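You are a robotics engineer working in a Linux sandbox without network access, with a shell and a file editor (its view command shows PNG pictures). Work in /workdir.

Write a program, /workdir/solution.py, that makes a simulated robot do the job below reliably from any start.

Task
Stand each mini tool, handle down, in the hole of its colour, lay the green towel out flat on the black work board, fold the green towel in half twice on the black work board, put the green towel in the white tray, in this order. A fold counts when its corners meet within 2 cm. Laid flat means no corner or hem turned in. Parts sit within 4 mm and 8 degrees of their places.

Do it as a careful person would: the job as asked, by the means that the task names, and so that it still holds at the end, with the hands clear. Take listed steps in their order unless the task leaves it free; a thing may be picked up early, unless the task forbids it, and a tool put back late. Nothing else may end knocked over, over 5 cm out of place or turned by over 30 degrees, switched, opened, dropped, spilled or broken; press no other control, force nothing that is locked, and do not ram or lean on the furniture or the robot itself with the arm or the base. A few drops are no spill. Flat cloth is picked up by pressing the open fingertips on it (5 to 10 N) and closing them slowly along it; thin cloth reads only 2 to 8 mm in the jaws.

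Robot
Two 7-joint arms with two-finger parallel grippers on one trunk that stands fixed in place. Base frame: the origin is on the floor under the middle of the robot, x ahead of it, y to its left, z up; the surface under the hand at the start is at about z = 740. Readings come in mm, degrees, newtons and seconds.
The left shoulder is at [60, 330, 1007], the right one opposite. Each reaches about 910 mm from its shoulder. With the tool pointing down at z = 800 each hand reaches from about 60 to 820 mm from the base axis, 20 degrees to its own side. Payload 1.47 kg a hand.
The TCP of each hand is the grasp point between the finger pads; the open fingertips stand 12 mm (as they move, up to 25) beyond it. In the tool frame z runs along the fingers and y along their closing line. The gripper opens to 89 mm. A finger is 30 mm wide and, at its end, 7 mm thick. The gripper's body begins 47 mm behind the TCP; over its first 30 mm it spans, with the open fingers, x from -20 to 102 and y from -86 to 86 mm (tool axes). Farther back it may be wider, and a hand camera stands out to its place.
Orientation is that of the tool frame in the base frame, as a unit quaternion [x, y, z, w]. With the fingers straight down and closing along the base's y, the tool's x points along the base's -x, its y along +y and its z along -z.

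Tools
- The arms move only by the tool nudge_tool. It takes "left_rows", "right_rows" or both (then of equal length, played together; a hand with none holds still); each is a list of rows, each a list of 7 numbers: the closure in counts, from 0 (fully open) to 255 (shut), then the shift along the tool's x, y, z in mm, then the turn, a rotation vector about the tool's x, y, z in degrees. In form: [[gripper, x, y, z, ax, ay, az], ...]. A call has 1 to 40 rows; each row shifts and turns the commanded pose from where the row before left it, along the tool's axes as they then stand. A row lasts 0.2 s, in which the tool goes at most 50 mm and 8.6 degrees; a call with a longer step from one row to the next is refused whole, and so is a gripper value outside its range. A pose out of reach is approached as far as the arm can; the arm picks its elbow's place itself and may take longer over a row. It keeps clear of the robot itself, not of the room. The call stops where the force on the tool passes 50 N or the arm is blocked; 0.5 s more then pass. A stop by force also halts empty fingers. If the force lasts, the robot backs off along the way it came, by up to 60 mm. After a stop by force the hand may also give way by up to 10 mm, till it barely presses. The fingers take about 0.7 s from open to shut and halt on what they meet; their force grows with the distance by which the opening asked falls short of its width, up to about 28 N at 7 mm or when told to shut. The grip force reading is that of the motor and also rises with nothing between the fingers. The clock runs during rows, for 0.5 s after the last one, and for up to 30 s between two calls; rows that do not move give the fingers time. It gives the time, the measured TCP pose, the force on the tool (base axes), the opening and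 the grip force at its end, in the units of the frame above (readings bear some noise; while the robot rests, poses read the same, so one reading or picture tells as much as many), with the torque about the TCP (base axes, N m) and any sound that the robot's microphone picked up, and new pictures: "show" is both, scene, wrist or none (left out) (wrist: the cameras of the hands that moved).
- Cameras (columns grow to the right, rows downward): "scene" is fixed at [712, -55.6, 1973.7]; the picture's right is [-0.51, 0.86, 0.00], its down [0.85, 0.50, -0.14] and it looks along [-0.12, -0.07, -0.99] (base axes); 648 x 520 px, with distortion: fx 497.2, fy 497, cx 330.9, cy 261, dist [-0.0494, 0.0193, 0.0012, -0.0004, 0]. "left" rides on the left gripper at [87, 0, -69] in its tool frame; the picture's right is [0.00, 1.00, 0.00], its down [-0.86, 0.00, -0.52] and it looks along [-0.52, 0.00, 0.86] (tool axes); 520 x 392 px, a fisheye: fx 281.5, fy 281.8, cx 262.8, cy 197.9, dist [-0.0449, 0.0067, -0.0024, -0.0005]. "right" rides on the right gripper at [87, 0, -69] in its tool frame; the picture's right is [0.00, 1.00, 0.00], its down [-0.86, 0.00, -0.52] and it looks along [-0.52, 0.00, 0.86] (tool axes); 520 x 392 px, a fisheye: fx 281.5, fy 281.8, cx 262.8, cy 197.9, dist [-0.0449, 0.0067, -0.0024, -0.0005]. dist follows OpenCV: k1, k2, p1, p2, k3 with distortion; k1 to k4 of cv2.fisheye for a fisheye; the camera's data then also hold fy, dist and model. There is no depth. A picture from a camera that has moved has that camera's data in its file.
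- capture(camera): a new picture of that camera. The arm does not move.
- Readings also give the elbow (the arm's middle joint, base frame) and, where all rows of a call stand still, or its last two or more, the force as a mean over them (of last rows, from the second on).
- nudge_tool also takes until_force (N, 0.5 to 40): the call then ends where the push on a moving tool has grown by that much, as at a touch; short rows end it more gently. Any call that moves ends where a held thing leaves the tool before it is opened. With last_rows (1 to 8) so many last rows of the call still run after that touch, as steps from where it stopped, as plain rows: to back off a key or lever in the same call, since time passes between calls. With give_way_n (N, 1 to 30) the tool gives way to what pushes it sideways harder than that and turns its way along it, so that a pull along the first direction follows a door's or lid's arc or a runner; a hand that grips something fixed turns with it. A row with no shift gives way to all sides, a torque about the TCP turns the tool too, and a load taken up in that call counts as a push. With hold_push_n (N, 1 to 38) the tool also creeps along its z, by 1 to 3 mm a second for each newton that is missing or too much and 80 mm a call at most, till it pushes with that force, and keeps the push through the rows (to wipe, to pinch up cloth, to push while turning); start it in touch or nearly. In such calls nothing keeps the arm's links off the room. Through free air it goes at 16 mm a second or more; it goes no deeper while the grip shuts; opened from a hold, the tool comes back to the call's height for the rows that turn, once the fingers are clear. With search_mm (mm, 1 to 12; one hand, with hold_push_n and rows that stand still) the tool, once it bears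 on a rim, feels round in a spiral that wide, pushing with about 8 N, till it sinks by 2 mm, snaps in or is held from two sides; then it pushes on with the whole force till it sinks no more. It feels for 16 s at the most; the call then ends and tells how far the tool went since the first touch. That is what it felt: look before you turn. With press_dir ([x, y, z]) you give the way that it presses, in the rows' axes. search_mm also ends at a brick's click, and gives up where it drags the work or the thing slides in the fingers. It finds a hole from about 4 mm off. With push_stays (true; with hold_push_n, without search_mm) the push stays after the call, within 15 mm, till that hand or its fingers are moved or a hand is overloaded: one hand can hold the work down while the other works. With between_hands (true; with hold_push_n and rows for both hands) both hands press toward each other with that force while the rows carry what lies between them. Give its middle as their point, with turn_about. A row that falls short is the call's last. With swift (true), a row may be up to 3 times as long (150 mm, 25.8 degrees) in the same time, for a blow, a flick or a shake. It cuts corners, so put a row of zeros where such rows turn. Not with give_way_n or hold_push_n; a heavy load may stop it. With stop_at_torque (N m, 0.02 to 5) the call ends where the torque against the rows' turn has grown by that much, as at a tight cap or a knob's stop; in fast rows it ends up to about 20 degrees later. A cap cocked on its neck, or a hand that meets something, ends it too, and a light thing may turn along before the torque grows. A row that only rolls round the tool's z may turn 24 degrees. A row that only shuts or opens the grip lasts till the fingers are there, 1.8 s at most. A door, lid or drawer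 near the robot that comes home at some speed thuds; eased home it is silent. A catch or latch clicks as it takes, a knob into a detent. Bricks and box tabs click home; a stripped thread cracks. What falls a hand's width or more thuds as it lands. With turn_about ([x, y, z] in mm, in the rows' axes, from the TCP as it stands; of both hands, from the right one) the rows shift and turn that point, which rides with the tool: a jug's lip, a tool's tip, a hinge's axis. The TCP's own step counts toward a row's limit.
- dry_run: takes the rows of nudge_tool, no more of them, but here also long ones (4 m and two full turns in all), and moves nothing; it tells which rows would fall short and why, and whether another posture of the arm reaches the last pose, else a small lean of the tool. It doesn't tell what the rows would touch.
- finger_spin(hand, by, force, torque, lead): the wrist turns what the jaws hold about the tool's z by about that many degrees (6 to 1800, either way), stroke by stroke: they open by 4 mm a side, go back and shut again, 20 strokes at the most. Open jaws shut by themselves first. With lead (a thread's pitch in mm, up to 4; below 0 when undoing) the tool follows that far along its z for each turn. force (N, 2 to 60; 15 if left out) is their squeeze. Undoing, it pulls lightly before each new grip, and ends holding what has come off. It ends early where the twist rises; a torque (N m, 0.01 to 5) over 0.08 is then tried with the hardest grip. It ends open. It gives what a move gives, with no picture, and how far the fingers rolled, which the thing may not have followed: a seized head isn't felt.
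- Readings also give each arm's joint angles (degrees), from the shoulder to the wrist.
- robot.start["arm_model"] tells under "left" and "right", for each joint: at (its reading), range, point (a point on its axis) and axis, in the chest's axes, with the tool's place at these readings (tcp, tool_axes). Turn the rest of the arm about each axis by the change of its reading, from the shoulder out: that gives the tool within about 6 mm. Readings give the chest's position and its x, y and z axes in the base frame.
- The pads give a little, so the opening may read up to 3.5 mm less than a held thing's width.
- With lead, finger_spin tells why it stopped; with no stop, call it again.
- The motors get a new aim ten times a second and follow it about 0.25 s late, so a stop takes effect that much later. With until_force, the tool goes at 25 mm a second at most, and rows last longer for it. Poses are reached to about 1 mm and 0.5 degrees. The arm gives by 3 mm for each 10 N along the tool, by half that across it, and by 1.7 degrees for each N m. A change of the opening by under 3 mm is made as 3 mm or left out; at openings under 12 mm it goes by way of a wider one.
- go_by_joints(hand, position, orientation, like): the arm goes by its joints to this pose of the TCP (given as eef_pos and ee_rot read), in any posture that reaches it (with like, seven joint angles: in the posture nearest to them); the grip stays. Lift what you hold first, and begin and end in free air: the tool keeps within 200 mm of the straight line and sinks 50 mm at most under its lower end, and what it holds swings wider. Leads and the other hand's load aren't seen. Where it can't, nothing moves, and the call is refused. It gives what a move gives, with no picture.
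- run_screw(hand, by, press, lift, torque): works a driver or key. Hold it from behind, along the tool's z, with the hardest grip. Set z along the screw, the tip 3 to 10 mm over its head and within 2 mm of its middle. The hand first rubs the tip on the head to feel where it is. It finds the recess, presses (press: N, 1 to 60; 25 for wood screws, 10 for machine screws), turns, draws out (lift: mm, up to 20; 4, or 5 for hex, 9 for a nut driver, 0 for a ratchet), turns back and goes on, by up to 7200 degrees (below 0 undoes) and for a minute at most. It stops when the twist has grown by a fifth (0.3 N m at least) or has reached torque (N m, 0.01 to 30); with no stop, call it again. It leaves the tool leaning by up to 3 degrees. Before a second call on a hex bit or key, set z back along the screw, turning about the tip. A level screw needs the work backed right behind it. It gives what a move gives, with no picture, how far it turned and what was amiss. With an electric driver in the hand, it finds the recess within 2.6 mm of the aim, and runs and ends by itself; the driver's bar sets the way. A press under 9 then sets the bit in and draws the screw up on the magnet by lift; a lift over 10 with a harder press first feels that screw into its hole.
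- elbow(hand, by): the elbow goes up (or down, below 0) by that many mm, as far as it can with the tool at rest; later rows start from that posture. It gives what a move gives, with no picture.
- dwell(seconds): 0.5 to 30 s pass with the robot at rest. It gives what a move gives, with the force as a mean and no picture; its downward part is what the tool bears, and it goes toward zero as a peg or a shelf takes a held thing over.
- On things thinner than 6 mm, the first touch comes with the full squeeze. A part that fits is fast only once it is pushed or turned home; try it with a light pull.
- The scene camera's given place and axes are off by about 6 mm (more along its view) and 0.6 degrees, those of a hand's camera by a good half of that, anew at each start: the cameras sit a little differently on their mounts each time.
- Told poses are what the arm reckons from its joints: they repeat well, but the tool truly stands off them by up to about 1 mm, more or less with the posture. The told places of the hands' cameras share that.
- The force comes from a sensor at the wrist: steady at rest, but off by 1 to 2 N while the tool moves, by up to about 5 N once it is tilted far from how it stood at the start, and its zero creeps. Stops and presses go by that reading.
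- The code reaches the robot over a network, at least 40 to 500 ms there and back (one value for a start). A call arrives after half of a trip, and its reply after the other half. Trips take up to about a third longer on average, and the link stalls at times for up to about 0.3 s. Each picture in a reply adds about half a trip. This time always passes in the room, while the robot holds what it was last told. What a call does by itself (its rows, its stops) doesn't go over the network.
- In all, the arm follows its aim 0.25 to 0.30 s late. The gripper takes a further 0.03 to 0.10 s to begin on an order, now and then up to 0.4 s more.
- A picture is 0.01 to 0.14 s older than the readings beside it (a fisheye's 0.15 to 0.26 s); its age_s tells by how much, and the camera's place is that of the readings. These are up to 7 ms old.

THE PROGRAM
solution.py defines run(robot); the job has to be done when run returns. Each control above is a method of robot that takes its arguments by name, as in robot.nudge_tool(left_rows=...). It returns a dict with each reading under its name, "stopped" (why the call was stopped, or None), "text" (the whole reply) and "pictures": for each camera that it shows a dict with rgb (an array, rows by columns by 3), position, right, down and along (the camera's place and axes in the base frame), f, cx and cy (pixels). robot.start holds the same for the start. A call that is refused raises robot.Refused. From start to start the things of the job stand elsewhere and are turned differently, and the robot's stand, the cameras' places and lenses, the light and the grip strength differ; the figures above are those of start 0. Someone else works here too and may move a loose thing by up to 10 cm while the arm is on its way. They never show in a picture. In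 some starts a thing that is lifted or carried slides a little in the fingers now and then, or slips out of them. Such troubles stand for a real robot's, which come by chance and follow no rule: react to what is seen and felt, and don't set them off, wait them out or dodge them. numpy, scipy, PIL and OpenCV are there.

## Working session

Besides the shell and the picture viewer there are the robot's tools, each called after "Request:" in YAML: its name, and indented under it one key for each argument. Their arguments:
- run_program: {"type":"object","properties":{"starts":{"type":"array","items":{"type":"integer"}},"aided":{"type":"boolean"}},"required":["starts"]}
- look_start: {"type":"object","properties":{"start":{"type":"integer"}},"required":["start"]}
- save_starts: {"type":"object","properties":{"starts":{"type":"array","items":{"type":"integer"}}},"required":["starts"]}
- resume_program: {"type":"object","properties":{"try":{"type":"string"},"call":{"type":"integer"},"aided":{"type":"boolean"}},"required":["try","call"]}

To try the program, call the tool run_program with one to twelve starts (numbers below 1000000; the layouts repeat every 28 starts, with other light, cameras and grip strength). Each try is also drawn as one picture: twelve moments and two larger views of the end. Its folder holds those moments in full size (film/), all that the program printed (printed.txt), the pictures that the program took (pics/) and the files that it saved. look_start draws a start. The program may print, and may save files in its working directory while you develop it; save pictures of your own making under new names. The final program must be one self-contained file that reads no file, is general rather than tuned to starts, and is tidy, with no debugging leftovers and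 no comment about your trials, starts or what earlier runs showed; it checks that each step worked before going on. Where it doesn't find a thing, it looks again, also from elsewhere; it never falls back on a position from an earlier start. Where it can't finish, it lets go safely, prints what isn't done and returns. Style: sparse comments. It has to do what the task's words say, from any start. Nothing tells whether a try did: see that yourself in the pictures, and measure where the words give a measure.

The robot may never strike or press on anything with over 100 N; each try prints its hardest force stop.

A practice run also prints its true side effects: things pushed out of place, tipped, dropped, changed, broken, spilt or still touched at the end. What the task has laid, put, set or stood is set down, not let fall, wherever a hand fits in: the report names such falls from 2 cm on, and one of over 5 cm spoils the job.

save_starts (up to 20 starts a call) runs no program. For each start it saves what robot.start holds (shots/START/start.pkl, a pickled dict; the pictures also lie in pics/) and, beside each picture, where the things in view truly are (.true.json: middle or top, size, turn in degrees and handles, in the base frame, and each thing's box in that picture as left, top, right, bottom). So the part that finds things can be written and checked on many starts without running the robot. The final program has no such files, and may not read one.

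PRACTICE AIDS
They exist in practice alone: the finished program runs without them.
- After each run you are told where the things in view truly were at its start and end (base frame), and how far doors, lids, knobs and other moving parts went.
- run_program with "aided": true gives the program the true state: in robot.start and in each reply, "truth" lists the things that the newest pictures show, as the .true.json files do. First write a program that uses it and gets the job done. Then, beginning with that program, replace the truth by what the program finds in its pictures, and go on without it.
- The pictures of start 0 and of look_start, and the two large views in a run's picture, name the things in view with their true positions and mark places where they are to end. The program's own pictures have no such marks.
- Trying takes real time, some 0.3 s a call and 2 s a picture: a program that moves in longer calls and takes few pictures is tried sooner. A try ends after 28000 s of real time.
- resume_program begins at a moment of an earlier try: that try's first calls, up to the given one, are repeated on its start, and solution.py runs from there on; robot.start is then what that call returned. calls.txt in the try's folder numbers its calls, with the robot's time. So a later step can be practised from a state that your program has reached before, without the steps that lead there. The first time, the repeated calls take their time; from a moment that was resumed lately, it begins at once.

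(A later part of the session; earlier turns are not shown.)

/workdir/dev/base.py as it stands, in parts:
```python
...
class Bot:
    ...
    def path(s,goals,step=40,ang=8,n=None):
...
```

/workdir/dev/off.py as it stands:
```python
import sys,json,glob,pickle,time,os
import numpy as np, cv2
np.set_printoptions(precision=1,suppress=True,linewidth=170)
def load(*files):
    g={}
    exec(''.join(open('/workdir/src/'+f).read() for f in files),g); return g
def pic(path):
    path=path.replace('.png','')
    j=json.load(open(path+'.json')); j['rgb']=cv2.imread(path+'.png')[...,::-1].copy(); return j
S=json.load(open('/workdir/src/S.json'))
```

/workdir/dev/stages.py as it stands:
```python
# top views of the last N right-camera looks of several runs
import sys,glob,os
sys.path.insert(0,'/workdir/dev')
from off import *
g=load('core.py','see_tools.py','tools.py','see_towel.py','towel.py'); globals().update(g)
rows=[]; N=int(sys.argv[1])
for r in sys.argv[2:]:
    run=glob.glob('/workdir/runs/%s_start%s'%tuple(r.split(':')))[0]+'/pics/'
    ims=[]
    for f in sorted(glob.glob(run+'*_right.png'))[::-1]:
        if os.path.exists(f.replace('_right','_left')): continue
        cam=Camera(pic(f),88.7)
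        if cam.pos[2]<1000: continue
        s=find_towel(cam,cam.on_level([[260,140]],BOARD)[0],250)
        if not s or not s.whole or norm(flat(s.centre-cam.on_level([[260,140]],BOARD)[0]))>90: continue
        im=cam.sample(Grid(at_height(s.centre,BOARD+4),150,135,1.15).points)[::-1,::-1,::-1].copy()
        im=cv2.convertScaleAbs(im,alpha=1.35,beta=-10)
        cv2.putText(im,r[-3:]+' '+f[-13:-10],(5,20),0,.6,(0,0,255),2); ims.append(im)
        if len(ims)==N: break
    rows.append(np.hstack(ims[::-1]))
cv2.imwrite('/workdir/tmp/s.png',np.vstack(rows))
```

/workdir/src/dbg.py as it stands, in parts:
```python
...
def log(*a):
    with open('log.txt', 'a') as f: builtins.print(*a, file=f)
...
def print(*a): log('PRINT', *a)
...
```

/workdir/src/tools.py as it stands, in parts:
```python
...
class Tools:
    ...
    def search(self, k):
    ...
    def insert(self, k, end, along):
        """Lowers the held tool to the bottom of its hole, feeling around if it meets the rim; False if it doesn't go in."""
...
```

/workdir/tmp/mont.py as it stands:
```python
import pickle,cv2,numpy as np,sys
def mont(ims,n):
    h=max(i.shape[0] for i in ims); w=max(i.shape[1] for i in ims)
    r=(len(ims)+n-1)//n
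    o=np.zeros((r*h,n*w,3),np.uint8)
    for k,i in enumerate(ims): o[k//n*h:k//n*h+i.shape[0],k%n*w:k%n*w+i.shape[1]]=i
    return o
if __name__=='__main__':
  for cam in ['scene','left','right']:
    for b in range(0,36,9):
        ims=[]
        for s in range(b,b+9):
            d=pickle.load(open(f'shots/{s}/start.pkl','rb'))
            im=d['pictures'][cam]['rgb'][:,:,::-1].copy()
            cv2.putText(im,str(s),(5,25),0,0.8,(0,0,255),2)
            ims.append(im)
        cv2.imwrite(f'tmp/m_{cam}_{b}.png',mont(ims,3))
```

Request:
run_program:
  starts: [404,406,408,418,432,434,436,446,460,462,464,474]
  aided: true

```text
start 404: the program ran to its end; ended at 314 s after 109 calls; force stops 0; side effects: none; picture: runs/066_start404/film.png
truly, at the start (base frame, mm): mini trowel middle [485.0, 130.0, 756.0], turned 179.0 degrees; mini dibber middle [529.0, 134.0, 756.0], turned 179.0 degrees; mini rake middle [573.0, 132.0, 758.0], turned 179.0 degrees; mini brush middle [617.0, 136.0, 756.0], turned 178.0 degrees; mini spade middle [661.0, 134.0, 756.0], turned 179.0 degrees; mini lifter middle [705.0, 133.0, 756.0], turned 179.0 degrees; mini tamper middle [749.0, 138.0, 756.0], turned 179.0 degrees; mini pick middle [793.0, 132.0, 756.0], turned 180.0 degrees; green towel middle [725.0, -255.0, 750.0], its own corners [[531.0, -73.0, 750.0], [492.0, -370.0, 752.0], [911.0, -429.0, 750.0], [949.0, -132.0, 750.0]], 100% lying open; black work board top [725.0, -235.0, 749.0], turned -90.0 degrees; tray top [625.0, -560.0, 753.0], turned -90.0 degrees; white tray middle [625.0, -560.0, 764.0], turned -90.0 degrees
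truly, at the end (base frame, mm): mini trowel middle [485.0, 130.0, 756.0], turned 179.0 degrees; mini dibber middle [529.0, 134.0, 756.0], turned 179.0 degrees; mini rake middle [573.0, 132.0, 758.0], turned 179.0 degrees; mini brush middle [617.0, 136.0, 756.0], turned 178.0 degrees; mini spade middle [661.0, 134.0, 756.0], turned 179.0 degrees; mini lifter middle [705.0, 133.0, 756.0], turned 179.0 degrees; mini tamper middle [749.0, 138.0, 756.0], turned 179.0 degrees; mini pick middle [793.0, 132.0, 756.0], turned 180.0 degrees; green towel middle [622.0, -556.0, 757.0], its own corners [[514.0, -490.0, 754.0], [516.0, -491.0, 757.0], [519.0, -503.0, 759.0], [524.0, -491.0, 754.0]], 27% lying open; black work board top [725.0, -235.0, 749.0], turned -90.0 degrees; tray top [625.0, -560.0, 753.0], turned -90.0 degrees; white tray middle [625.0, -560.0, 764.0], turned -90.0 degrees; black work board middle [725.0, -235.0, 744.0], turned -90.0 degrees

start 406: the program ran to its end; ended at 371 s after 143 calls; force stops 0; side effects: none; picture: runs/066_start406/film.png
truly, at the start (base frame, mm): mini trowel middle [485.0, 130.0, 756.0], turned 179.0 degrees; mini dibber middle [529.0, 134.0, 756.0], turned 179.0 degrees; mini rake middle [573.0, 132.0, 758.0], turned 179.0 degrees; mini brush middle [617.0, 136.0, 756.0], turned 178.0 degrees; mini spade middle [661.0, 134.0, 756.0], turned 179.0 degrees; mini lifter middle [705.0, 133.0, 756.0], turned 179.0 degrees; mini tamper middle [749.0, 138.0, 756.0], turned 179.0 degrees; mini pick middle [793.0, 132.0, 756.0], turned 180.0 degrees; green towel middle [643.0, -218.0, 750.0], its own corners [[398.0, -120.0, 741.0], [470.0, -411.0, 752.0], [880.0, -309.0, 750.0], [804.0, -22.0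, 750.0]], 100% lying open; black work board top [725.0, -235.0, 749.0], turned -90.0 degrees; tray top [625.0, -560.0, 753.0], turned -90.0 degrees; tool block middle [638.0, -10.0, 770.0], turned -2.0 degrees
truly, at the end (base frame, mm): mini trowel middle [485.0, 130.0, 756.0], turned 179.0 degrees; mini dibber middle [529.0, 134.0, 756.0], turned 179.0 degrees; mini rake middle [573.0, 132.0, 758.0], turned 179.0 degrees; mini brush middle [617.0, 136.0, 756.0], turned 178.0 degrees; mini spade middle [661.0, 134.0, 756.0], turned 179.0 degrees; mini lifter middle [705.0, 133.0, 756.0], turned 179.0 degrees; mini tamper middle [749.0, 138.0, 756.0], turned 179.0 degrees; mini pick middle [793.0, 132.0, 756.0], turned 180.0 degrees; green towel middle [620.0, -559.0, 757.0], its own corners [[510.0, -494.0, 754.0], [513.0, -490.0, 756.0], [518.0, -511.0, 759.0], [529.0, -493.0, 754.0]], 26% lying open; black work board top [725.0, -235.0, 749.0], turned -90.0 degrees; tray top [625.0, -560.0, 753.0], turned -90.0 degrees; white tray middle [625.0, -560.0, 764.0], turned -90.0 degrees; black work board middle [725.0, -235.0, 744.0], turned -90.0 degrees
truly, parts that move: light switch rocker turns from -7 (shut) to 7 (open) degrees: 7 at the start, 7 to 7 on the way, 7 at the end

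start 408: the program ran to its end; ended at 305 s after 120 calls; force stops 0; side effects: none; picture: runs/066_start408/film.png
truly, at the start (base frame, mm): mini trowel middle [485.0, 130.0, 756.0], turned 179.0 degrees; mini dibber middle [529.0, 134.0, 756.0], turned 179.0 degrees; mini rake middle [573.0, 132.0, 758.0], turned 179.0 degrees; mini brush middle [617.0, 136.0, 756.0], turned 178.0 degrees; mini spade middle [661.0, 134.0, 756.0], turned 179.0 degrees; mini lifter middle [705.0, 133.0, 756.0], turned 179.0 degrees; mini tamper middle [749.0, 138.0, 756.0], turned 179.0 degrees; mini pick middle [793.0, 132.0, 756.0], turned 180.0 degrees; green towel middle [664.0, -220.0, 750.0], its own corners [[437.0, -80.0, 750.0], [459.0, -380.0, 752.0], [881.0, -353.0, 750.0], [859.0, -54.0, 750.0]], 100% lying open; black work board top [725.0, -235.0, 749.0], turned -90.0 degrees; tray top [625.0, -560.0, 753.0], turned -90.0 degrees; tool block middle [640.0, -7.0, 769.0], turned 0.0 degrees; black work board middle [725.0, -235.0, 744.0], turned -90.0 degrees
truly, at the end (base frame, mm): mini trowel middle [485.0, 130.0, 756.0], turned 179.0 degrees; mini dibber middle [529.0, 134.0, 756.0], turned 179.0 degrees; mini rake middle [573.0, 132.0, 758.0], turned 179.0 degrees; mini brush middle [617.0, 136.0, 756.0], turned 178.0 degrees; mini spade middle [661.0, 134.0, 756.0], turned 179.0 degrees; mini lifter middle [705.0, 133.0, 756.0], turned 179.0 degrees; mini tamper middle [749.0, 138.0, 756.0], turned 179.0 degrees; mini pick middle [793.0, 132.0, 756.0], turned 180.0 degrees; green towel middle [620.0, -560.0, 757.0], its own corners [[510.0, -497.0, 754.0], [515.0, -494.0, 758.0], [517.0, -510.0, 759.0], [521.0, -497.0, 754.0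]], 27% lying open; black work board top [725.0, -235.0, 749.0], turned -90.0 degrees; tray top [625.0, -560.0, 753.0], turned -90.0 degrees; white tray middle [625.0, -560.0, 764.0], turned -90.0 degrees

start 418: the program ran to its end; ended at 330 s after 114 calls; force stops 0; side effects: none; picture: runs/066_start418/film.png
truly, at the start (base frame, mm): mini trowel middle [485.0, 130.0, 756.0], turned 179.0 degrees; mini dibber middle [529.0, 134.0, 756.0], turned 179.0 degrees; mini rake middle [573.0, 132.0, 758.0], turned 179.0 degrees; mini brush middle [617.0, 136.0, 756.0], turned 178.0 degrees; mini spade middle [661.0, 134.0, 756.0], turned 179.0 degrees; mini lifter middle [705.0, 133.0, 756.0], turned 179.0 degrees; mini tamper middle [749.0, 138.0, 756.0], turned 179.0 degrees; mini pick middle [793.0, 132.0, 756.0], turned 180.0 degrees; green towel middle [659.0, -216.0, 750.0], its own corners [[454.0, -46.0, 750.0], [434.0, -346.0, 752.0], [855.0, -378.0, 750.0], [875.0, -79.0, 750.0]], 100% lying open; black work board top [725.0, -235.0, 749.0], turned -90.0 degrees; tray top [625.0, -560.0, 753.0], turned -90.0 degrees
truly, at the end (base frame, mm): mini trowel middle [485.0, 130.0, 756.0], turned 179.0 degrees; mini dibber middle [529.0, 134.0, 756.0], turned 179.0 degrees; mini rake middle [573.0, 132.0, 758.0], turned 179.0 degrees; mini brush middle [617.0, 136.0, 756.0], turned 178.0 degrees; mini spade middle [661.0, 134.0, 756.0], turned 179.0 degrees; mini lifter middle [705.0, 133.0, 756.0], turned 179.0 degrees; mini tamper middle [749.0, 138.0, 756.0], turned 179.0 degrees; mini pick middle [793.0, 132.0, 756.0], turned 180.0 degrees; green towel middle [623.0, -558.0, 757.0], its own corners [[509.0, -501.0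, 754.0], [514.0, -497.0, 757.0], [517.0, -513.0, 759.0], [526.0, -500.0, 754.0]], 27% lying open; black work board top [725.0, -235.0, 749.0], turned -90.0 degrees; tray top [625.0, -560.0, 753.0], turned -90.0 degrees; white tray middle [625.0, -560.0, 764.0], turned -90.0 degrees

start 432: the program ran to its end; ended at 360 s after 120 calls; force stops 0; side effects: none; picture: runs/066_start432/film.png
truly, at the start (base frame, mm): mini trowel middle [485.0, 130.0, 756.0], turned 179.0 degrees; mini dibber middle [529.0, 134.0, 756.0], turned 179.0 degrees; mini rake middle [573.0, 132.0, 758.0], turned 179.0 degrees; mini brush middle [617.0, 136.0, 756.0], turned 178.0 degrees; mini spade middle [661.0, 134.0, 756.0], turned 179.0 degrees; mini lifter middle [705.0, 133.0, 756.0], turned 179.0 degrees; mini tamper middle [749.0, 138.0, 756.0], turned 179.0 degrees; mini pick middle [793.0, 132.0, 756.0], turned 180.0 degrees; green towel middle [725.0, -255.0, 750.0], its own corners [[531.0, -73.0, 750.0], [492.0, -370.0, 752.0], [911.0, -429.0, 750.0], [949.0, -132.0, 750.0]], 100% lying open; black work board top [725.0, -235.0, 749.0], turned -90.0 degrees; tray top [625.0, -560.0, 753.0], turned -90.0 degrees; tool block middle [640.0, -7.0, 769.0], turned 0.0 degrees
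truly, at the end (base frame, mm): mini trowel middle [485.0, 130.0, 756.0], turned 179.0 degrees; mini dibber middle [529.0, 134.0, 756.0], turned 179.0 degrees; mini rake middle [573.0, 132.0, 758.0], turned 179.0 degrees; mini brush middle [617.0, 136.0, 756.0], turned 178.0 degrees; mini spade middle [661.0, 134.0, 756.0], turned 179.0 degrees; mini lifter middle [705.0, 133.0, 756.0], turned 179.0 degrees; mini tamper middle [749.0, 138.0, 756.0], turned 179.0 degrees; mini pick middle [793.0, 132.0, 756.0], turned 180.0 degrees; green towel middle [620.0, -560.0, 757.0], its own corners [[510.0, -494.0, 754.0], [514.0, -499.0, 757.0], [517.0, -508.0, 759.0], [520.0, -496.0, 754.0]], 26% lying open; black work board top [725.0, -235.0, 749.0], turned -90.0 degrees; tray top [625.0, -560.0, 753.0], turned -90.0 degrees; white tray middle [625.0, -560.0, 764.0], turned -90.0 degrees; black work board middle [725.0, -235.0, 744.0], turned -90.0 degrees
truly, parts that move: light switch rocker turns from -7 (shut) to 7 (open) degrees: 7 at the start, 7 to 7 on the way, 7 at the end

start 434: the program ran to its end; ended at 365 s after 145 calls; force stops 0; side effects: none; picture: runs/066_start434/film.png
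truly, at the start (base frame, mm): mini trowel middle [485.0, 130.0, 756.0], turned 179.0 degrees; mini dibber middle [529.0, 134.0, 756.0], turned 179.0 degrees; mini rake middle [573.0, 132.0, 758.0], turned 179.0 degrees; mini brush middle [617.0, 136.0, 756.0], turned 178.0 degrees; mini spade middle [661.0, 134.0, 756.0], turned 179.0 degrees; mini lifter middle [705.0, 133.0, 756.0], turned 179.0 degrees; mini tamper middle [749.0, 138.0, 756.0], turned 179.0 degrees; mini pick middle [793.0, 132.0, 756.0], turned 180.0 degrees; green towel middle [643.0, -218.0, 750.0], its own corners [[398.0, -120.0, 741.0], [470.0, -411.0, 752.0], [880.0, -309.0, 750.0], [804.0, -22.0, 750.0]], 100% lying open; black work board top [725.0, -235.0, 749.0], turned -90.0 degrees; tray top [625.0, -560.0, 753.0], turned -90.0 degrees; tool block middle [638.0, -10.0, 770.0], turned -2.0 degrees
truly, at the end (base frame, mm): mini trowel middle [485.0, 130.0, 756.0], turned 179.0 degrees; mini dibber middle [529.0, 134.0, 756.0], turned 179.0 degrees; mini rake middle [573.0, 132.0, 758.0], turned 179.0 degrees; mini brush middle [617.0, 136.0, 756.0], turned 178.0 degrees; mini spade middle [661.0, 134.0, 756.0], turned 179.0 degrees; mini lifter middle [705.0, 133.0, 756.0], turned 179.0 degrees; mini tamper middle [749.0, 138.0, 756.0], turned 179.0 degrees; mini pick middle [793.0, 132.0, 756.0], turned 180.0 degrees; green towel middle [618.0, -553.0, 758.0], its own corners [[504.0, -490.0, 754.0], [512.0, -484.0, 758.0], [516.0, -509.0, 759.0], [530.0, -483.0, 754.0]], 27% lying open; black work board top [725.0, -235.0, 749.0], turned -90.0 degrees; tray top [625.0, -560.0, 753.0], turned -90.0 degrees; white tray middle [625.0, -560.0, 764.0], turned -90.0 degrees
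truly, parts that move: light switch rocker turns from -7 (shut) to 7 (open) degrees: 7 at the start, 7 to 7 on the way, 7 at the end

start 436: the program ran to its end; ended at 318 s after 112 calls; force stops 0; side effects: none; picture: runs/066_start436/film.png
truly, at the start (base frame, mm): mini trowel middle [485.0, 130.0, 756.0], turned 179.0 degrees; mini dibber middle [529.0, 134.0, 756.0], turned 179.0 degrees; mini rake middle [573.0, 132.0, 758.0], turned 179.0 degrees; mini brush middle [617.0, 136.0, 756.0], turned 178.0 degrees; mini spade middle [661.0, 134.0, 756.0], turned 179.0 degrees; mini lifter middle [705.0, 133.0, 756.0], turned 179.0 degrees; mini tamper middle [749.0, 138.0, 756.0], turned 179.0 degrees; mini pick middle [793.0, 132.0, 756.0], turned 180.0 degrees; green towel middle [664.0, -220.0, 750.0], its own corners [[437.0, -80.0, 750.0], [459.0, -380.0, 752.0], [881.0, -353.0, 750.0], [859.0, -54.0, 750.0]], 100% lying open; black work board top [725.0, -235.0, 749.0], turned -90.0 degrees; tray top [625.0, -560.0, 753.0], turned -90.0 degrees; tool block middle [640.0, -7.0, 769.0], turned 0.0 degrees; black work board middle [725.0, -235.0, 744.0], turned -90.0 degrees; white tray middle [625.0, -560.0, 764.0], turned -90.0 degrees
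truly, at the end (base frame, mm): mini trowel middle [485.0, 130.0, 756.0], turned 179.0 degrees; mini dibber middle [529.0, 134.0, 756.0], turned 179.0 degrees; mini rake middle [573.0, 132.0, 758.0], turned 179.0 degrees; mini brush middle [617.0, 136.0, 756.0], turned 178.0 degrees; mini spade middle [661.0, 134.0, 756.0], turned 179.0 degrees; mini lifter middle [705.0, 133.0, 756.0], turned 179.0 degrees; mini tamper middle [749.0, 138.0, 756.0], turned 179.0 degrees; mini pick middle [793.0, 132.0, 756.0], turned 180.0 degrees; green towel middle [617.0, -559.0, 757.0], its own corners [[508.0, -494.0, 754.0], [512.0, -491.0, 756.0], [514.0, -511.0, 758.0], [526.0, -493.0, 754.0]], 26% lying open; black work board top [725.0, -235.0, 749.0], turned -90.0 degrees; tray top [625.0, -560.0, 753.0], turned -90.0 degrees; white tray middle [625.0, -560.0, 764.0], turned -90.0 degrees
truly, parts that move: light switch rocker turns from -7 (shut) to 7 (open) degrees: 7 at the start, 7 to 7 on the way, 7 at the end

start 446: the program ran to its end; ended at 361 s after 125 calls; force stops 0; side effects: none; picture: runs/066_start446/film.png
truly, at the start (base frame, mm): mini trowel middle [485.0, 130.0, 756.0], turned 179.0 degrees; mini dibber middle [529.0, 134.0, 756.0], turned 179.0 degrees; mini rake middle [573.0, 132.0, 758.0], turned 179.0 degrees; mini brush middle [617.0, 136.0, 756.0], turned 178.0 degrees; mini spade middle [661.0, 134.0, 756.0], turned 179.0 degrees; mini lifter middle [705.0, 133.0, 756.0], turned 179.0 degrees; mini tamper middle [749.0, 138.0, 756.0], turned 179.0 degrees; mini pick middle [793.0, 132.0, 756.0], turned 180.0 degrees; green towel middle [659.0, -216.0, 750.0], its own corners [[454.0, -46.0, 750.0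], [434.0, -346.0, 752.0], [855.0, -378.0, 750.0], [875.0, -79.0, 750.0]], 100% lying open; black work board top [725.0, -235.0, 749.0], turned -90.0 degrees; tray top [625.0, -560.0, 753.0], turned -90.0 degrees; tool block middle [640.0, -7.0, 769.0], turned 0.0 degrees; black work board middle [725.0, -235.0, 744.0], turned -90.0 degrees
truly, at the end (base frame, mm): mini trowel middle [485.0, 130.0, 756.0], turned 179.0 degrees; mini dibber middle [529.0, 134.0, 756.0], turned 179.0 degrees; mini rake middle [573.0, 132.0, 758.0], turned 179.0 degrees; mini brush middle [617.0, 136.0, 756.0], turned 178.0 degrees; mini spade middle [661.0, 134.0, 756.0], turned 179.0 degrees; mini lifter middle [705.0, 133.0, 756.0], turned 179.0 degrees; mini tamper middle [749.0, 138.0, 756.0], turned 179.0 degrees; mini pick middle [793.0, 132.0, 756.0], turned 180.0 degrees; green towel middle [624.0, -551.0, 757.0], its own corners [[510.0, -490.0, 754.0], [518.0, -485.0, 758.0], [522.0, -505.0, 760.0], [528.0, -486.0, 754.0]], 27% lying open; black work board top [725.0, -235.0, 749.0], turned -90.0 degrees; tray top [625.0, -560.0, 753.0], turned -90.0 degrees; white tray middle [625.0, -560.0, 764.0], turned -90.0 degrees
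truly, parts that move: light switch rocker turns from -7 (shut) to 7 (open) degrees: 7 at the start, 7 to 7 on the way, 7 at the end

start 460: the program ran to its end; ended at 338 s after 118 calls; force stops 0; side effects: none; picture: runs/066_start460/film.png
truly, at the start (base frame, mm): mini trowel middle [485.0, 130.0, 756.0], turned 179.0 degrees; mini dibber middle [529.0, 134.0, 756.0], turned 179.0 degrees; mini rake middle [573.0, 132.0, 758.0], turned 179.0 degrees; mini brush middle [617.0, 136.0, 756.0], turned 178.0 degrees; mini spade middle [661.0, 134.0, 756.0], turned 179.0 degrees; mini lifter middle [705.0, 133.0, 756.0], turned 179.0 degrees; mini tamper middle [749.0, 138.0, 756.0], turned 179.0 degrees; mini pick middle [793.0, 132.0, 756.0], turned 180.0 degrees; green towel middle [725.0, -255.0, 750.0], its own corners [[531.0, -73.0, 750.0], [492.0, -370.0, 752.0], [911.0, -429.0, 750.0], [949.0, -132.0, 750.0]], 100% lying open; black work board top [725.0, -235.0, 749.0], turned -90.0 degrees; tray top [625.0, -560.0, 753.0], turned -90.0 degrees; tool block middle [640.0, -7.0, 769.0], turned 0.0 degrees; black work board middle [725.0, -235.0, 744.0], turned -90.0 degrees
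truly, at the end (base frame, mm): mini trowel middle [485.0, 130.0, 756.0], turned 179.0 degrees; mini dibber middle [529.0, 134.0, 756.0], turned 179.0 degrees; mini rake middle [573.0, 132.0, 758.0], turned 179.0 degrees; mini brush middle [617.0, 136.0, 756.0], turned 178.0 degrees; mini spade middle [661.0, 134.0, 756.0], turned 179.0 degrees; mini lifter middle [705.0, 133.0, 756.0], turned 179.0 degrees; mini tamper middle [749.0, 138.0, 756.0], turned 179.0 degrees; mini pick middle [793.0, 132.0, 756.0], turned 180.0 degrees; green towel middle [628.0, -559.0, 757.0], its own corners [[518.0, -498.0, 754.0], [517.0, -498.0, 756.0], [521.0, -514.0, 759.0], [532.0, -499.0, 754.0]], 27% lying open; black work board top [725.0, -235.0, 749.0], turned -90.0 degrees; tray top [625.0, -560.0, 753.0], turned -90.0 degrees; white tray middle [625.0, -560.0, 764.0], turned -90.0 degrees
truly, parts that move: light switch rocker turns from -7 (shut) to 7 (open) degrees: 7 at the start, 7 to 7 on the way, 7 at the end

start 462: the program ran to its end; ended at 446 s after 165 calls; force stops 0; side effects: none; picture: runs/066_start462/film.png
truly, at the start (base frame, mm): mini trowel middle [485.0, 130.0, 756.0], turned 179.0 degrees; mini dibber middle [529.0, 134.0, 756.0], turned 179.0 degrees; mini rake middle [573.0, 132.0, 758.0], turned 179.0 degrees; mini brush middle [617.0, 136.0, 756.0], turned 178.0 degrees; mini spade middle [661.0, 134.0, 756.0], turned 179.0 degrees; mini lifter middle [705.0, 133.0, 756.0], turned 179.0 degrees; mini tamper middle [749.0, 138.0, 756.0], turned 179.0 degrees; mini pick middle [793.0, 132.0, 756.0], turned 180.0 degrees; green towel middle [643.0, -218.0, 750.0], its own corners [[398.0, -120.0, 741.0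], [470.0, -411.0, 752.0], [880.0, -309.0, 750.0], [804.0, -22.0, 750.0]], 100% lying open; black work board top [725.0, -235.0, 749.0], turned -90.0 degrees; tray top [625.0, -560.0, 753.0], turned -90.0 degrees
truly, at the end (base frame, mm): mini trowel middle [485.0, 130.0, 756.0], turned 179.0 degrees; mini dibber middle [529.0, 134.0, 756.0], turned 179.0 degrees; mini rake middle [573.0, 132.0, 758.0], turned 179.0 degrees; mini brush middle [617.0, 136.0, 756.0], turned 178.0 degrees; mini spade middle [661.0, 134.0, 756.0], turned 179.0 degrees; mini lifter middle [705.0, 133.0, 756.0], turned 179.0 degrees; mini tamper middle [749.0, 138.0, 756.0], turned 179.0 degrees; mini pick middle [793.0, 132.0, 756.0], turned 180.0 degrees; green towel middle [617.0, -558.0, 757.0], its own corners [[505.0, -494.0, 754.0], [509.0, -500.0, 757.0], [512.0, -507.0, 759.0], [517.0, -494.0, 754.0]], 27% lying open; black work board top [725.0, -235.0, 749.0], turned -90.0 degrees; tray top [625.0, -560.0, 753.0], turned -90.0 degrees; white tray middle [625.0, -560.0, 764.0], turned -90.0 degrees
truly, parts that move: light switch rocker turns from -7 (shut) to 7 (open) degrees: 7 at the start, 7 to 7 on the way, 7 at the end

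start 464: the program ran to its end; ended at 323 s after 121 calls; force stops 0; side effects: none; picture: runs/066_start464/film.png
truly, at the start (base frame, mm): mini trowel middle [485.0, 130.0, 756.0], turned 179.0 degrees; mini dibber middle [529.0, 134.0, 756.0], turned 179.0 degrees; mini rake middle [573.0, 132.0, 758.0], turned 179.0 degrees; mini brush middle [617.0, 136.0, 756.0], turned 178.0 degrees; mini spade middle [661.0, 134.0, 756.0], turned 179.0 degrees; mini lifter middle [705.0, 133.0, 756.0], turned 179.0 degrees; mini tamper middle [749.0, 138.0, 756.0], turned 179.0 degrees; mini pick middle [793.0, 132.0, 756.0], turned 180.0 degrees; green towel middle [664.0, -220.0, 750.0], its own corners [[437.0, -80.0, 750.0], [459.0, -380.0, 752.0], [881.0, -353.0, 750.0], [859.0, -54.0, 750.0]], 100% lying open; black work board top [725.0, -235.0, 749.0], turned -90.0 degrees; tray top [625.0, -560.0, 753.0], turned -90.0 degrees; tool block middle [640.0, -7.0, 769.0], turned 0.0 degrees; black work board middle [725.0, -235.0, 744.0], turned -90.0 degrees
truly, at the end (base frame, mm): mini trowel middle [485.0, 130.0, 756.0], turned 179.0 degrees; mini dibber middle [529.0, 134.0, 756.0], turned 179.0 degrees; mini rake middle [573.0, 132.0, 758.0], turned 179.0 degrees; mini brush middle [617.0, 136.0, 756.0], turned 178.0 degrees; mini spade middle [661.0, 134.0, 756.0], turned 179.0 degrees; mini lifter middle [705.0, 133.0, 756.0], turned 179.0 degrees; mini tamper middle [749.0, 138.0, 756.0], turned 179.0 degrees; mini pick middle [793.0, 132.0, 756.0], turned 180.0 degrees; green towel middle [619.0, -559.0, 758.0], its own corners [[502.0, -501.0, 754.0], [513.0, -499.0, 757.0], [516.0, -515.0, 759.0], [517.0, -499.0, 754.0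]], 27% lying open; black work board top [725.0, -235.0, 749.0], turned -90.0 degrees; tray top [625.0, -560.0, 753.0], turned -90.0 degrees; white tray middle [625.0, -560.0, 764.0], turned -90.0 degrees; black work board middle [725.0, -235.0, 744.0], turned -90.0 degrees
truly, parts that move: light switch rocker turns from -7 (shut) to 7 (open) degrees: 7 at the start, 7 to 7 on the way, 7 at the end

start 474: the program ran to its end; ended at 322 s after 119 calls; force stops 0; side effects: none; picture: runs/066_start474/film.png
truly, at the start (base frame, mm): mini trowel middle [485.0, 130.0, 756.0], turned 179.0 degrees; mini dibber middle [529.0, 134.0, 756.0], turned 179.0 degrees; mini rake middle [573.0, 132.0, 758.0], turned 179.0 degrees; mini brush middle [617.0, 136.0, 756.0], turned 178.0 degrees; mini spade middle [661.0, 134.0, 756.0], turned 179.0 degrees; mini lifter middle [705.0, 133.0, 756.0], turned 179.0 degrees; mini tamper middle [749.0, 138.0, 756.0], turned 179.0 degrees; mini pick middle [793.0, 132.0, 756.0], turned 180.0 degrees; green towel middle [659.0, -216.0, 750.0], its own corners [[454.0, -46.0, 750.0], [434.0, -346.0, 752.0], [855.0, -378.0, 750.0], [875.0, -79.0, 750.0]], 100% lying open; black work board top [725.0, -235.0, 749.0], turned -90.0 degrees; tray top [625.0, -560.0, 753.0], turned -90.0 degrees; tool block middle [640.0, -7.0, 769.0], turned 0.0 degrees
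truly, at the end (base frame, mm): mini trowel middle [485.0, 130.0, 756.0], turned 179.0 degrees; mini dibber middle [529.0, 134.0, 756.0], turned 179.0 degrees; mini rake middle [573.0, 132.0, 758.0], turned 179.0 degrees; mini brush middle [617.0, 136.0, 756.0], turned 178.0 degrees; mini spade middle [661.0, 134.0, 756.0], turned 179.0 degrees; mini lifter middle [705.0, 133.0, 756.0], turned 179.0 degrees; mini tamper middle [749.0, 138.0, 756.0], turned 179.0 degrees; mini pick middle [793.0, 132.0, 756.0], turned 180.0 degrees; green towel middle [616.0, -557.0, 757.0], its own corners [[505.0, -495.0, 754.0], [508.0, -492.0, 758.0], [513.0, -509.0, 759.0], [517.0, -495.0, 754.0]], 27% lying open; black work board top [725.0, -235.0, 749.0], turned -90.0 degrees; tray top [625.0, -560.0, 753.0], turned -90.0 degrees; white tray middle [625.0, -560.0, 764.0], turned -90.0 degrees; black work board middle [725.0, -235.0, 744.0], turned -90.0 degrees
```

```bash
cd /workdir; cp final_v4.py solution.py; python3 dev/rep.py 066 | sed 's/MOVED[^;]*; //g; s/CHK[^;]*; //g; s/[rc][0-9./]*; //g'
```

```text
404 tools:0,gap:62,arc:0,top:35,s:-100; F1 [9,-3] [4,-4] [212 212] [302 310]; B150 T1 z4/1; B158 T1 z4/1; F2 13 3,10 1,8 -9,7 L150 147/216 211; rdy 13 ; lip 1.2 -1.7; c7.9/5.8!g3; rdy 19 ; up[-2,-2,]; rdy 21 ; room[28,26,]; END 14 -10,1 -8,0 -5,-12 L210 213/148 148 t307
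406 tools:0,gap:76,arc:1,top:35,s:-100; F1 [14,-4] [5,-3] [208 213] [299 307]; c3.6/4.4!g9; r2.3/3.1!g5; B161 T0 z2/1; F2 20 -1,20 2,14 -13,9 L146 142/216 208; rdy 21 ; lip 1.8 -2.3; c8.8/5.2!g3; rdy 24 ; up[0,0,]; rdy 28 ; room[27,26,]; END 21 -19,-1 -16,3 -11,-18 L204 210/151 147 t364
408 tools:0,gap:62,arc:1,top:55,s:-100; F1 [10,-3] [4,-3] [212 212] [300 308]; B159 T0 z4/3; F2 13 0,11 5,5 -8,3 L149 144/214 211; rdy 13 ; lip -0.8 -2.0; rdy 18 ; up[0,-2,]; rdy 19 ; room[26,24,]; END 16 -11,0 -6,3 -4,-13 L210 211/146 146 t298
418 tools:0,gap:76,arc:0,top:55,s:-100; F1 [9,-5] [7,-5] [211 213] [301 310]; B151 T1 z4/1; F2 16 0,15 5,6 -9,2 L149 135/213 216; rdy 16 ; lip 0.1 -2.0; rdy 18 ; up[0,-2,]; rdy 20 ; room[24,22,]; END 17 -17,-1 -12,3 -9,-13 L211 212/144 148 t323
432 tools:0,gap:76,arc:0,top:35,s:-100; F1 [11,-5] [4,-6] [207 212] [298 306]; c3.7/2.8!g9; r2.8/2.8!g7; B139 T-0 z1/1; B140 T-0 z0/1; B141 T0 z-0/2; F2 15 5,11 0,8 -8,4 L153 148/211 210; rdy 16 ; lip -1.3 -1.6; rdy 15 ; up[0,-2,]; rdy 15 ; room[26,26,]; END 16 -10,2 -6,-3 -3,-12 L211 210/146 143 t352
434 tools:0,gap:62,arc:0,top:55,s:-100; F1 [13,-3] [5,-3] [208 213] [299 306]; B153 T1 z3/1; F2 26 -11,24 -4,16 -22,10 L150 129/215 202; rdy 27 ; lip 0.6 -1.5; rdy 28 ; up[0,-2,]; rdy 31 ; room[21,22,]; END 29 -26,-7 -18,-1 -14,-26 L211 209/147 147 t359
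436 tools:0,gap:76,arc:1,top:55,s:-100; F1 [10,-3] [5,-4] [209 210] [299 304]; B159 T0 z3/3; F2 18 -1,18 2,11 -13,9 L146 136/215 213; rdy 18 ; lip 1.6 -1.8; c6.8/4.3!g0; rdy 25 ; up[0,0,]; rdy 28 ; room[27,28,]; END 22 -18,-1 -14,2 -12,-18 L205 208/147 145 t311
446 tools:0,gap:62,arc:1,top:35,s:-100; F1 [10,-3] [5,-2] [207 212] [300 310]; B145 T0 z3/1; B147 T0 z2/1; B147 T0 z2/1; F2 19 -3,19 1,7 -13,3 L145 143/214 217; rdy 19 ; lip -1.4 -2.1; c8.3/5.3!g4; rdy 21 ; up[-2,0,]; rdy 25 ; room[27,22,]; END 20 -18,-4 -10,1 -6,-19 L216 209/145 145 t354
460 tools:0,gap:76,arc:1,top:55,s:-100; F1 [9,-4] [6,-4] [210 211] [300 308]; c2.8/6.7!g9; B148 T0 z3/1; B148 T0 z2/2; B154 T0 z2/2; F2 16 4,10 5,10 -7,4 L153 146/213 209; rdy 14 ; lip -1.9 -2.2; rdy 20 ; up[2,-2,]; rdy 20 ; room[19,23,]; END 19 -14,1 -15,1 -11,-15 L209 211/145 147 t331
462 tools:0,gap:62,arc:1,top:35,s:-100; F1 [11,-3] [4,-3] [206 213] [298 307]; c4.0/4.3!g7; r2.8/3.1!g4; B139 T-0 z1/1; B149 T-0 z0/0; B147 T0 z0/0; F2 13 1,12 -6,10 -11,7 L149 145/215 211; rdy 15 ; lip 0.1 -2.1; rdy 21 ; up[2,0,]; rdy 20 ; room[21,28,]; END 15 -12,0 -8,-6 -5,-13 L212 210/145 145 t439
464 tools:0,gap:76,arc:0,top:35,s:-100; F1 [9,-4] [4,-3] [208 212] [299 308]; B163 T0 z4/2; F2 18 -3,15 0,5 -14,1 L148 144/214 209; rdy 18 ; lip -0.7 -2.4; rdy 21 ; up[0,0,]; rdy 21 ; room[19,22,]; END 20 -15,-2 -4,0 -1,-16 L206 212/147 145 t316
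474 tools:0,gap:62,arc:0,top:55,s:-100; F1 [8,-4] [4,-4] [210 212] [300 307]; B160 T0 z3/1; F2 15 1,12 5,8 -9,3 L152 146/214 209; rdy 15 ; lip -0.2 -1.7; rdy 19 ; up[0,-2,]; rdy 18 ; room[23,26,]; END 17 -12,0 -9,3 -4,-14 L211 211/147 145 t315
```

```bash
cd /workdir; cat > dev/trk.py <<'E'
import sys,glob,re,numpy as np
for d in sorted(glob.glob('/workdir/runs/%s_start*'%sys.argv[1]),key=lambda d:int(d.split('start')[1])):
    out=[];on=False;last=None
    for l in open(d+'/log.txt'):
        l=l.strip()
        if l.startswith('laid t'): on=True
        if l.startswith('GAP2'): on=False
        m=re.search(r'true (\[\[.*?\]\])',l)
        if not(on and m) or l.startswith(('laid t','look')) : 
            if not (on and m and l.startswith('look')): continue
        t=np.array(eval(m[1]),float)[:,:2]
        if last is not None and (t==last).all(): continue
        last=t; r=t[0]-t[3]; q=t[1]-t[2]
        out.append('%s %d,%d|%d,%d'%(l.split()[0][:4],*r,*q))
    print(d.split('start')[1],'; '.join(out))
E
python3 dev/trk.py 066; python3 dev/stages.py 3 066:434 066:446 066:436 066:408
```

```text
404 look -9,3|-4,4; look 3,9|4,4; look 3,9|4,5; shut 2,10|2,1; up 3,10|1,2; far 2,9|1,2; laid 5,8|1,2; far 1,10|1,1; laid 2,9|1,2; look 3,10|10,1
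406 look -14,4|-5,3; look 2,14|3,5; look 2,14|3,5; shut 4,14|2,4; up -1,21|0,5; far -3,21|1,4; laid -1,20|0,5; look -1,20|15,5
408 look -10,3|-4,3; look 3,9|3,5; look 3,9|3,5; shut 3,9|0,3; up 3,9|0,3; far 0,12|1,2; laid 1,9|0,2; look 0,11|13,2
418 look -9,5|-7,5; look 4,9|5,8; look 4,9|4,8; shut 4,9|2,5; up 2,13|0,5; far -1,15|1,5; laid 1,14|1,5; look 0,15|14,4
432 look -11,5|-4,6; look 4,11|6,4; look 4,11|5,4; shut 4,11|1,4; up 4,11|1,4; far 4,10|1,4; laid 4,11|1,3; far 3,11|1,3; laid 4,10|1,3; far 4,11|1,3; laid 5,11|1,3; look 5,11|8,4
434 look -13,3|-5,3; look 3,14|2,5; look 3,13|2,4; shut -9,28|1,1; up -10,28|1,1; far -12,27|1,1; laid -8,24|1,2; look -11,24|18,6
436 look -10,3|-5,4; look 2,11|2,6; look 2,11|3,6; shut 3,12|1,2; up -2,18|1,2; far -4,18|0,2; laid -1,17|0,2; look -1,18|15,2
446 look -10,3|-5,2; look 2,9|2,5; look 2,9|2,5; shut 4,11|1,4; up -1,17|1,3; far -3,17|1,3; laid 0,16|1,4; far -3,17|1,3; laid -1,17|1,4; far -4,18|1,3; laid -1,18|1,3; look -3,19|14,4
460 look -9,4|-6,4; look 4,10|4,6; look 3,9|4,7; shut 3,9|1,5; up 4,9|0,6; far 2,11|1,6; laid 4,7|1,6; far 2,11|1,5; laid 3,11|0,6; far 2,11|1,5; laid 3,10|0,6; look 4,10|12,6
462 look -11,3|-4,3; look 1,12|2,4; look 2,11|2,5; shut 1,13|1,3; up 1,13|1,3; far 1,12|1,3; laid 1,13|1,2; far 1,13|1,3; laid 1,13|1,3; far 1,12|1,3; laid 1,12|1,2; look 1,12|5,3
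464 look -9,4|-4,3; look 2,9|3,5; look 2,8|3,4; shut 3,8|1,2; up 0,14|0,3; far -3,15|1,3; laid 1,12|1,3; look -3,15|14,4
474 look -8,4|-4,4; look 3,9|3,6; look 3,8|4,5; shut 3,8|1,4; up 3,10|1,4; far -1,12|1,3; laid 1,11|1,4; look 1,12|14,5
```

View /workdir/tmp/s.png

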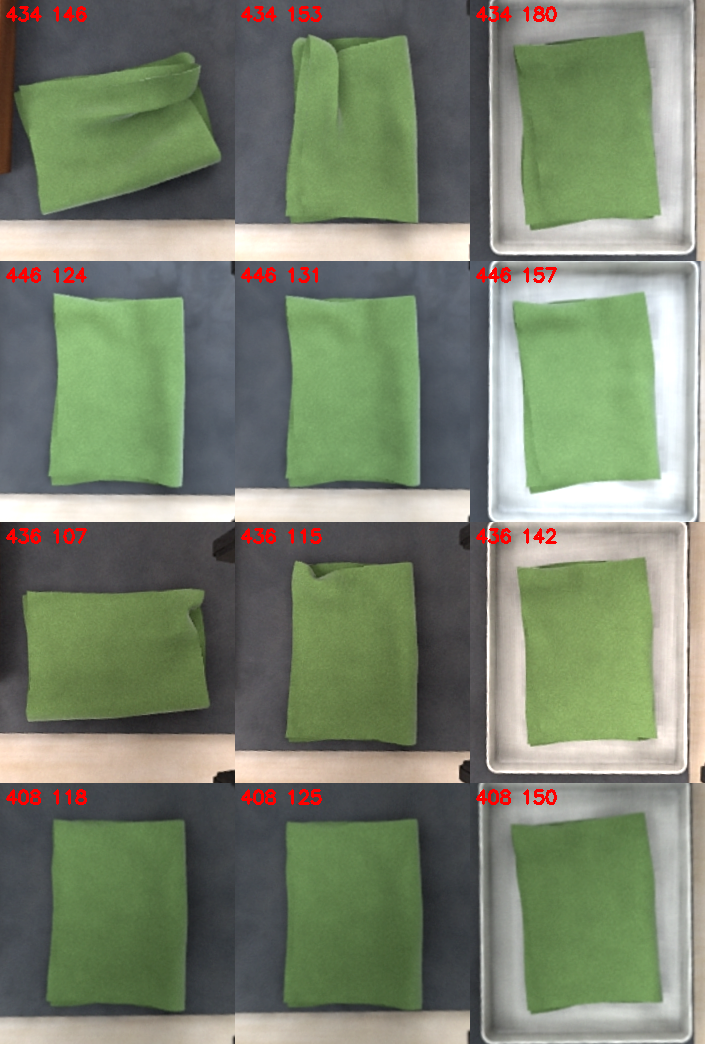

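```bash
cd /workdir; for s in 434 436 446 406 408 404; do echo == $s; awk '/^GAP1/{on=1} on&&/overhang|shut t|closed|raised|  up t|far \[/{print} /TRIAL B/{exit}' runs/066_start$s/log.txt | sed 's/array//g; s/  */ /g' | tail -6 | cut -c1-230; done; ls runs/066_start434/pics | grep png | tail -22 | tr '\n' ' '
```

```text
== 434
 overhang [12.5 12.6] edge 445.3 t 233.0 true [[734, -87, 750], [434, -95, 754], [432, -99, 750], [731, -100, 750]]
 closed l p[ 466.8 -117.2 775.8] F[-0.9 -0.5 6.4] w2.9 g28 | r p[ 467.4 -279.9 776.5] F[-0.6 -1.7 5.4] w2.9 g28
 shut t 252.0 true [[724, -70, 750], [468, -102, 770], [467, -103, 765], [733, -98, 750]]
 raised l p[ 467.2 -114.3 800.4] F[ 0.3 -0.1 0.2] w2.3 g28 | r p[ 466.4 -279.4 803.8] F[-0.2 -0.3 -0.1] w2.9 g28
 up t 253.8 true [[723, -69, 750], [468, -100, 795], [467, -101, 790], [733, -97, 750]]
 far [([587.3, -75.3, 749. ]), ([ 607.3, -280.4, 749. ])] t 263.8 true [[583, -55, 750], [502, -101, 876], [501, -102, 870], [595, -82, 750]]
== 436
 overhang [12.3 12.3] edge 445.4 t 168.4 true [[733, -96, 751], [434, -105, 754], [431, -111, 750], [731, -107, 750]]
 closed l p[ 467.8 -126.2 775.9] F[-0.7 1.7 7.4] w3.2 g28 | r p[ 466.6 -286.9 776. ] F[-0.1 -2.5 4.9] w2.7 g28
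 shut t 190.1 true [[737, -93, 750], [469, -114, 770], [468, -116, 766], [734, -105, 750]]
 raised l p[ 467.1 -123.6 800.5] F[ 0.7 2.5 -0.6] w2.4 g28 | r p[ 465.6 -286.1 803.4] F[-0.8 -2.7 -0.1] w2.7 g28
 up t 192.2 true [[730, -86, 750], [468, -111, 795], [467, -113, 791], [732, -104, 750]]
 far [([594.4, -92.6, 749. ]), ([ 604.9, -247.1, 749. ])] t 203.4 true [[590, -73, 750], [501, -112, 876], [501, -114, 872], [594, -91, 750]]
== 446
 overhang [14.4 14.5] edge 448.1 t 167.1 true [[736, -81, 751], [436, -92, 754], [434, -97, 750], [734, -90, 750]]
 closed l p[ 471.7 -113.4 776. ] F[-0.5 0.9 6.2] w2.7 g28 | r p[ 472.4 -275.5 776.1] F[-1.4 -2.5 6.1] w2.7 g28
 shut t 187.7 true [[741, -78, 751], [472, -98, 769], [471, -102, 766], [737, -89, 750]]
 raised l p[ 471.3 -112.2 800.9] F[ 0.4 1.9 -0.6] w2.4 g29 | r p[ 471. -275. 803.3] F[-0.6 -2.2 -0.2] w2.7 g28
 up t 190.4 true [[735, -71, 750], [472, -97, 794], [471, -100, 791], [736, -88, 750]]
 far [([603.6, -83.2, 749. ]), ([ 612.1, -240. , 749. ])] t 200.5 true [[598, -64, 750], [505, -99, 875], [504, -102, 872], [601, -81, 750]]
== 406
 overhang [13.1 13.1] edge 444.8 t 229.4 true [[734, -101, 750], [435, -110, 754], [432, -115, 750], [732, -115, 750]]
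 closed l p[ 468.4 -131.6 776.4] F[ 0.2 -0.3 6.7] w3.6 g28 | r p[ 467.8 -293.3 775.8] F[-1.8 -1.9 7.4] w4.4 g9
 shut t 249.1 true [[738, -101, 750], [470, -117, 770], [468, -121, 766], [734, -115, 750]]
 raised l p[ 467.4 -129.3 800.9] F[ 0.7 0.4 -0.1] w2.3 g28 | r p[ 466.8 -292.4 803.3] F[-0.1 -0.6 0.1] w3.1 g5
 up t 250.9 true [[731, -92, 750], [468, -114, 795], [468, -119, 791], [732, -113, 750]]
 far [([595.8, -94.3, 749. ]), ([ 607.8, -252.4, 749. ])] t 261.0 true [[590, -75, 750], [501, -116, 875], [500, -120, 871], [593, -96, 750]]
== 408
 overhang [14.7 13.7] edge 445.2 t 157.2 true [[736, -87, 751], [437, -92, 754], [434, -97, 750], [733, -96, 750]]
 closed l p[ 468.7 -114.3 775.8] F[-1.1 0.1 6.6] w2.8 g28 | r p[ 468.1 -275.9 775.9] F[-0.6 -0.2 5.4] w2.8 g28
 shut t 177.1 true [[738, -88, 751], [469, -99, 769], [469, -102, 767], [735, -97, 750]]
 raised l p[ 468.7 -111.9 800.7] F[-0.1 -0.3 -0.1] w2.4 g28 | r p[ 467.4 -275.4 802.8] F[ 0.5 0.6 -0.2] w2.8 g28
 up t 178.9 true [[740, -88, 751], [469, -97, 794], [469, -100, 792], [737, -97, 750]]
 far [([608.7, -95.9, 749. ]), ([ 608.7, -247.4, 749. ])] t 188.9 true [[606, -76, 750], [501, -98, 876], [500, -100, 874], [606, -88, 750]]
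== 404
 overhang [12.1 12.2] edge 443.7 t 150.6 true [[734, -85, 751], [435, -92, 754], [431, -97, 750], [731, -94, 750]]
 closed l p[ 464.5 -114.5 776.5] F[-2. 1.5 7.3] w8.3 g4 | r p[ 465.5 -275.7 776. ] F[-2. -1.8 6.3] w2.9 g28
 shut t 172.4 true [[733, -84, 751], [468, -97, 770], [466, -98, 766], [731, -94, 750]]
 raised l p[ 464.8 -112.7 801.9] F[0. 0.3 0.3] w2.9 g28 | r p[ 464.5 -275.1 803.7] F[-0.2 -0.6 0.1] w2.9 g28
 up t 174.4 true [[734, -84, 751], [466, -95, 796], [465, -97, 792], [731, -94, 750]]
 far [([610.7, -97.7, 749. ]), ([ 609.2, -255.1, 749. ])] t 184.6 true [[608, -83, 751], [500, -96, 877], [499, -98, 873], [606, -92, 750]]
094_right.png 100_left.png 100_right.png 109_right.png 116_right.png 117_right.png 124_right.png 127_left.png 127_right.png 137_left.png 137_right.png 138_left.png 138_right.png 146_right.png 153_right.png 155_right.png 165_left.png 174_right.png 175_right.png 180_right.png 181_right.png 182_left.png 
```

```bash
cd /workdir; cat > dev/farpics.py <<'E'
import sys,glob,cv2,os
sys.path.insert(0,'/workdir/tmp')
from mont import mont
import json,numpy as np
ims=[]
for r in sys.argv[1:]:
    run=glob.glob('/workdir/runs/%s_start%s'%tuple(r.split(':')))[0]+'/pics/'
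    L=[f for f in sorted(glob.glob(run+'*_left.png')) if os.path.exists(f.replace('_left','_right'))]
    def key(f):
        j=json.load(open(f.replace('.png','.json'))); return j['position']
    sel=[f for f in L if 930<key(f)[2]<990 and 480<key(f)[0]<530 and json.load(open(f.replace('.png','.json')))['right'][0]*json.load(open(f.replace('_left.png','_right.json')))['right'][0]>0][:1]
    for f in sel:
        for g in (f,f.replace('_left','_right')):
            im=cv2.imread(g)[20:330,40:480]; im=cv2.resize(im,None,fx=.85,fy=.85,interpolation=cv2.INTER_AREA); cv2.putText(im,r[-3:]+' '+os.path.basename(g)[:5],(5,20),0,.6,(0,0,255),2); ims.append(im)
cv2.imwrite('/workdir/tmp/s.png',mont(ims,4))
E
python3 dev/farpics.py 066:434 066:436 066:446 066:406 066:408 066:404
```

```text
(no output)
```

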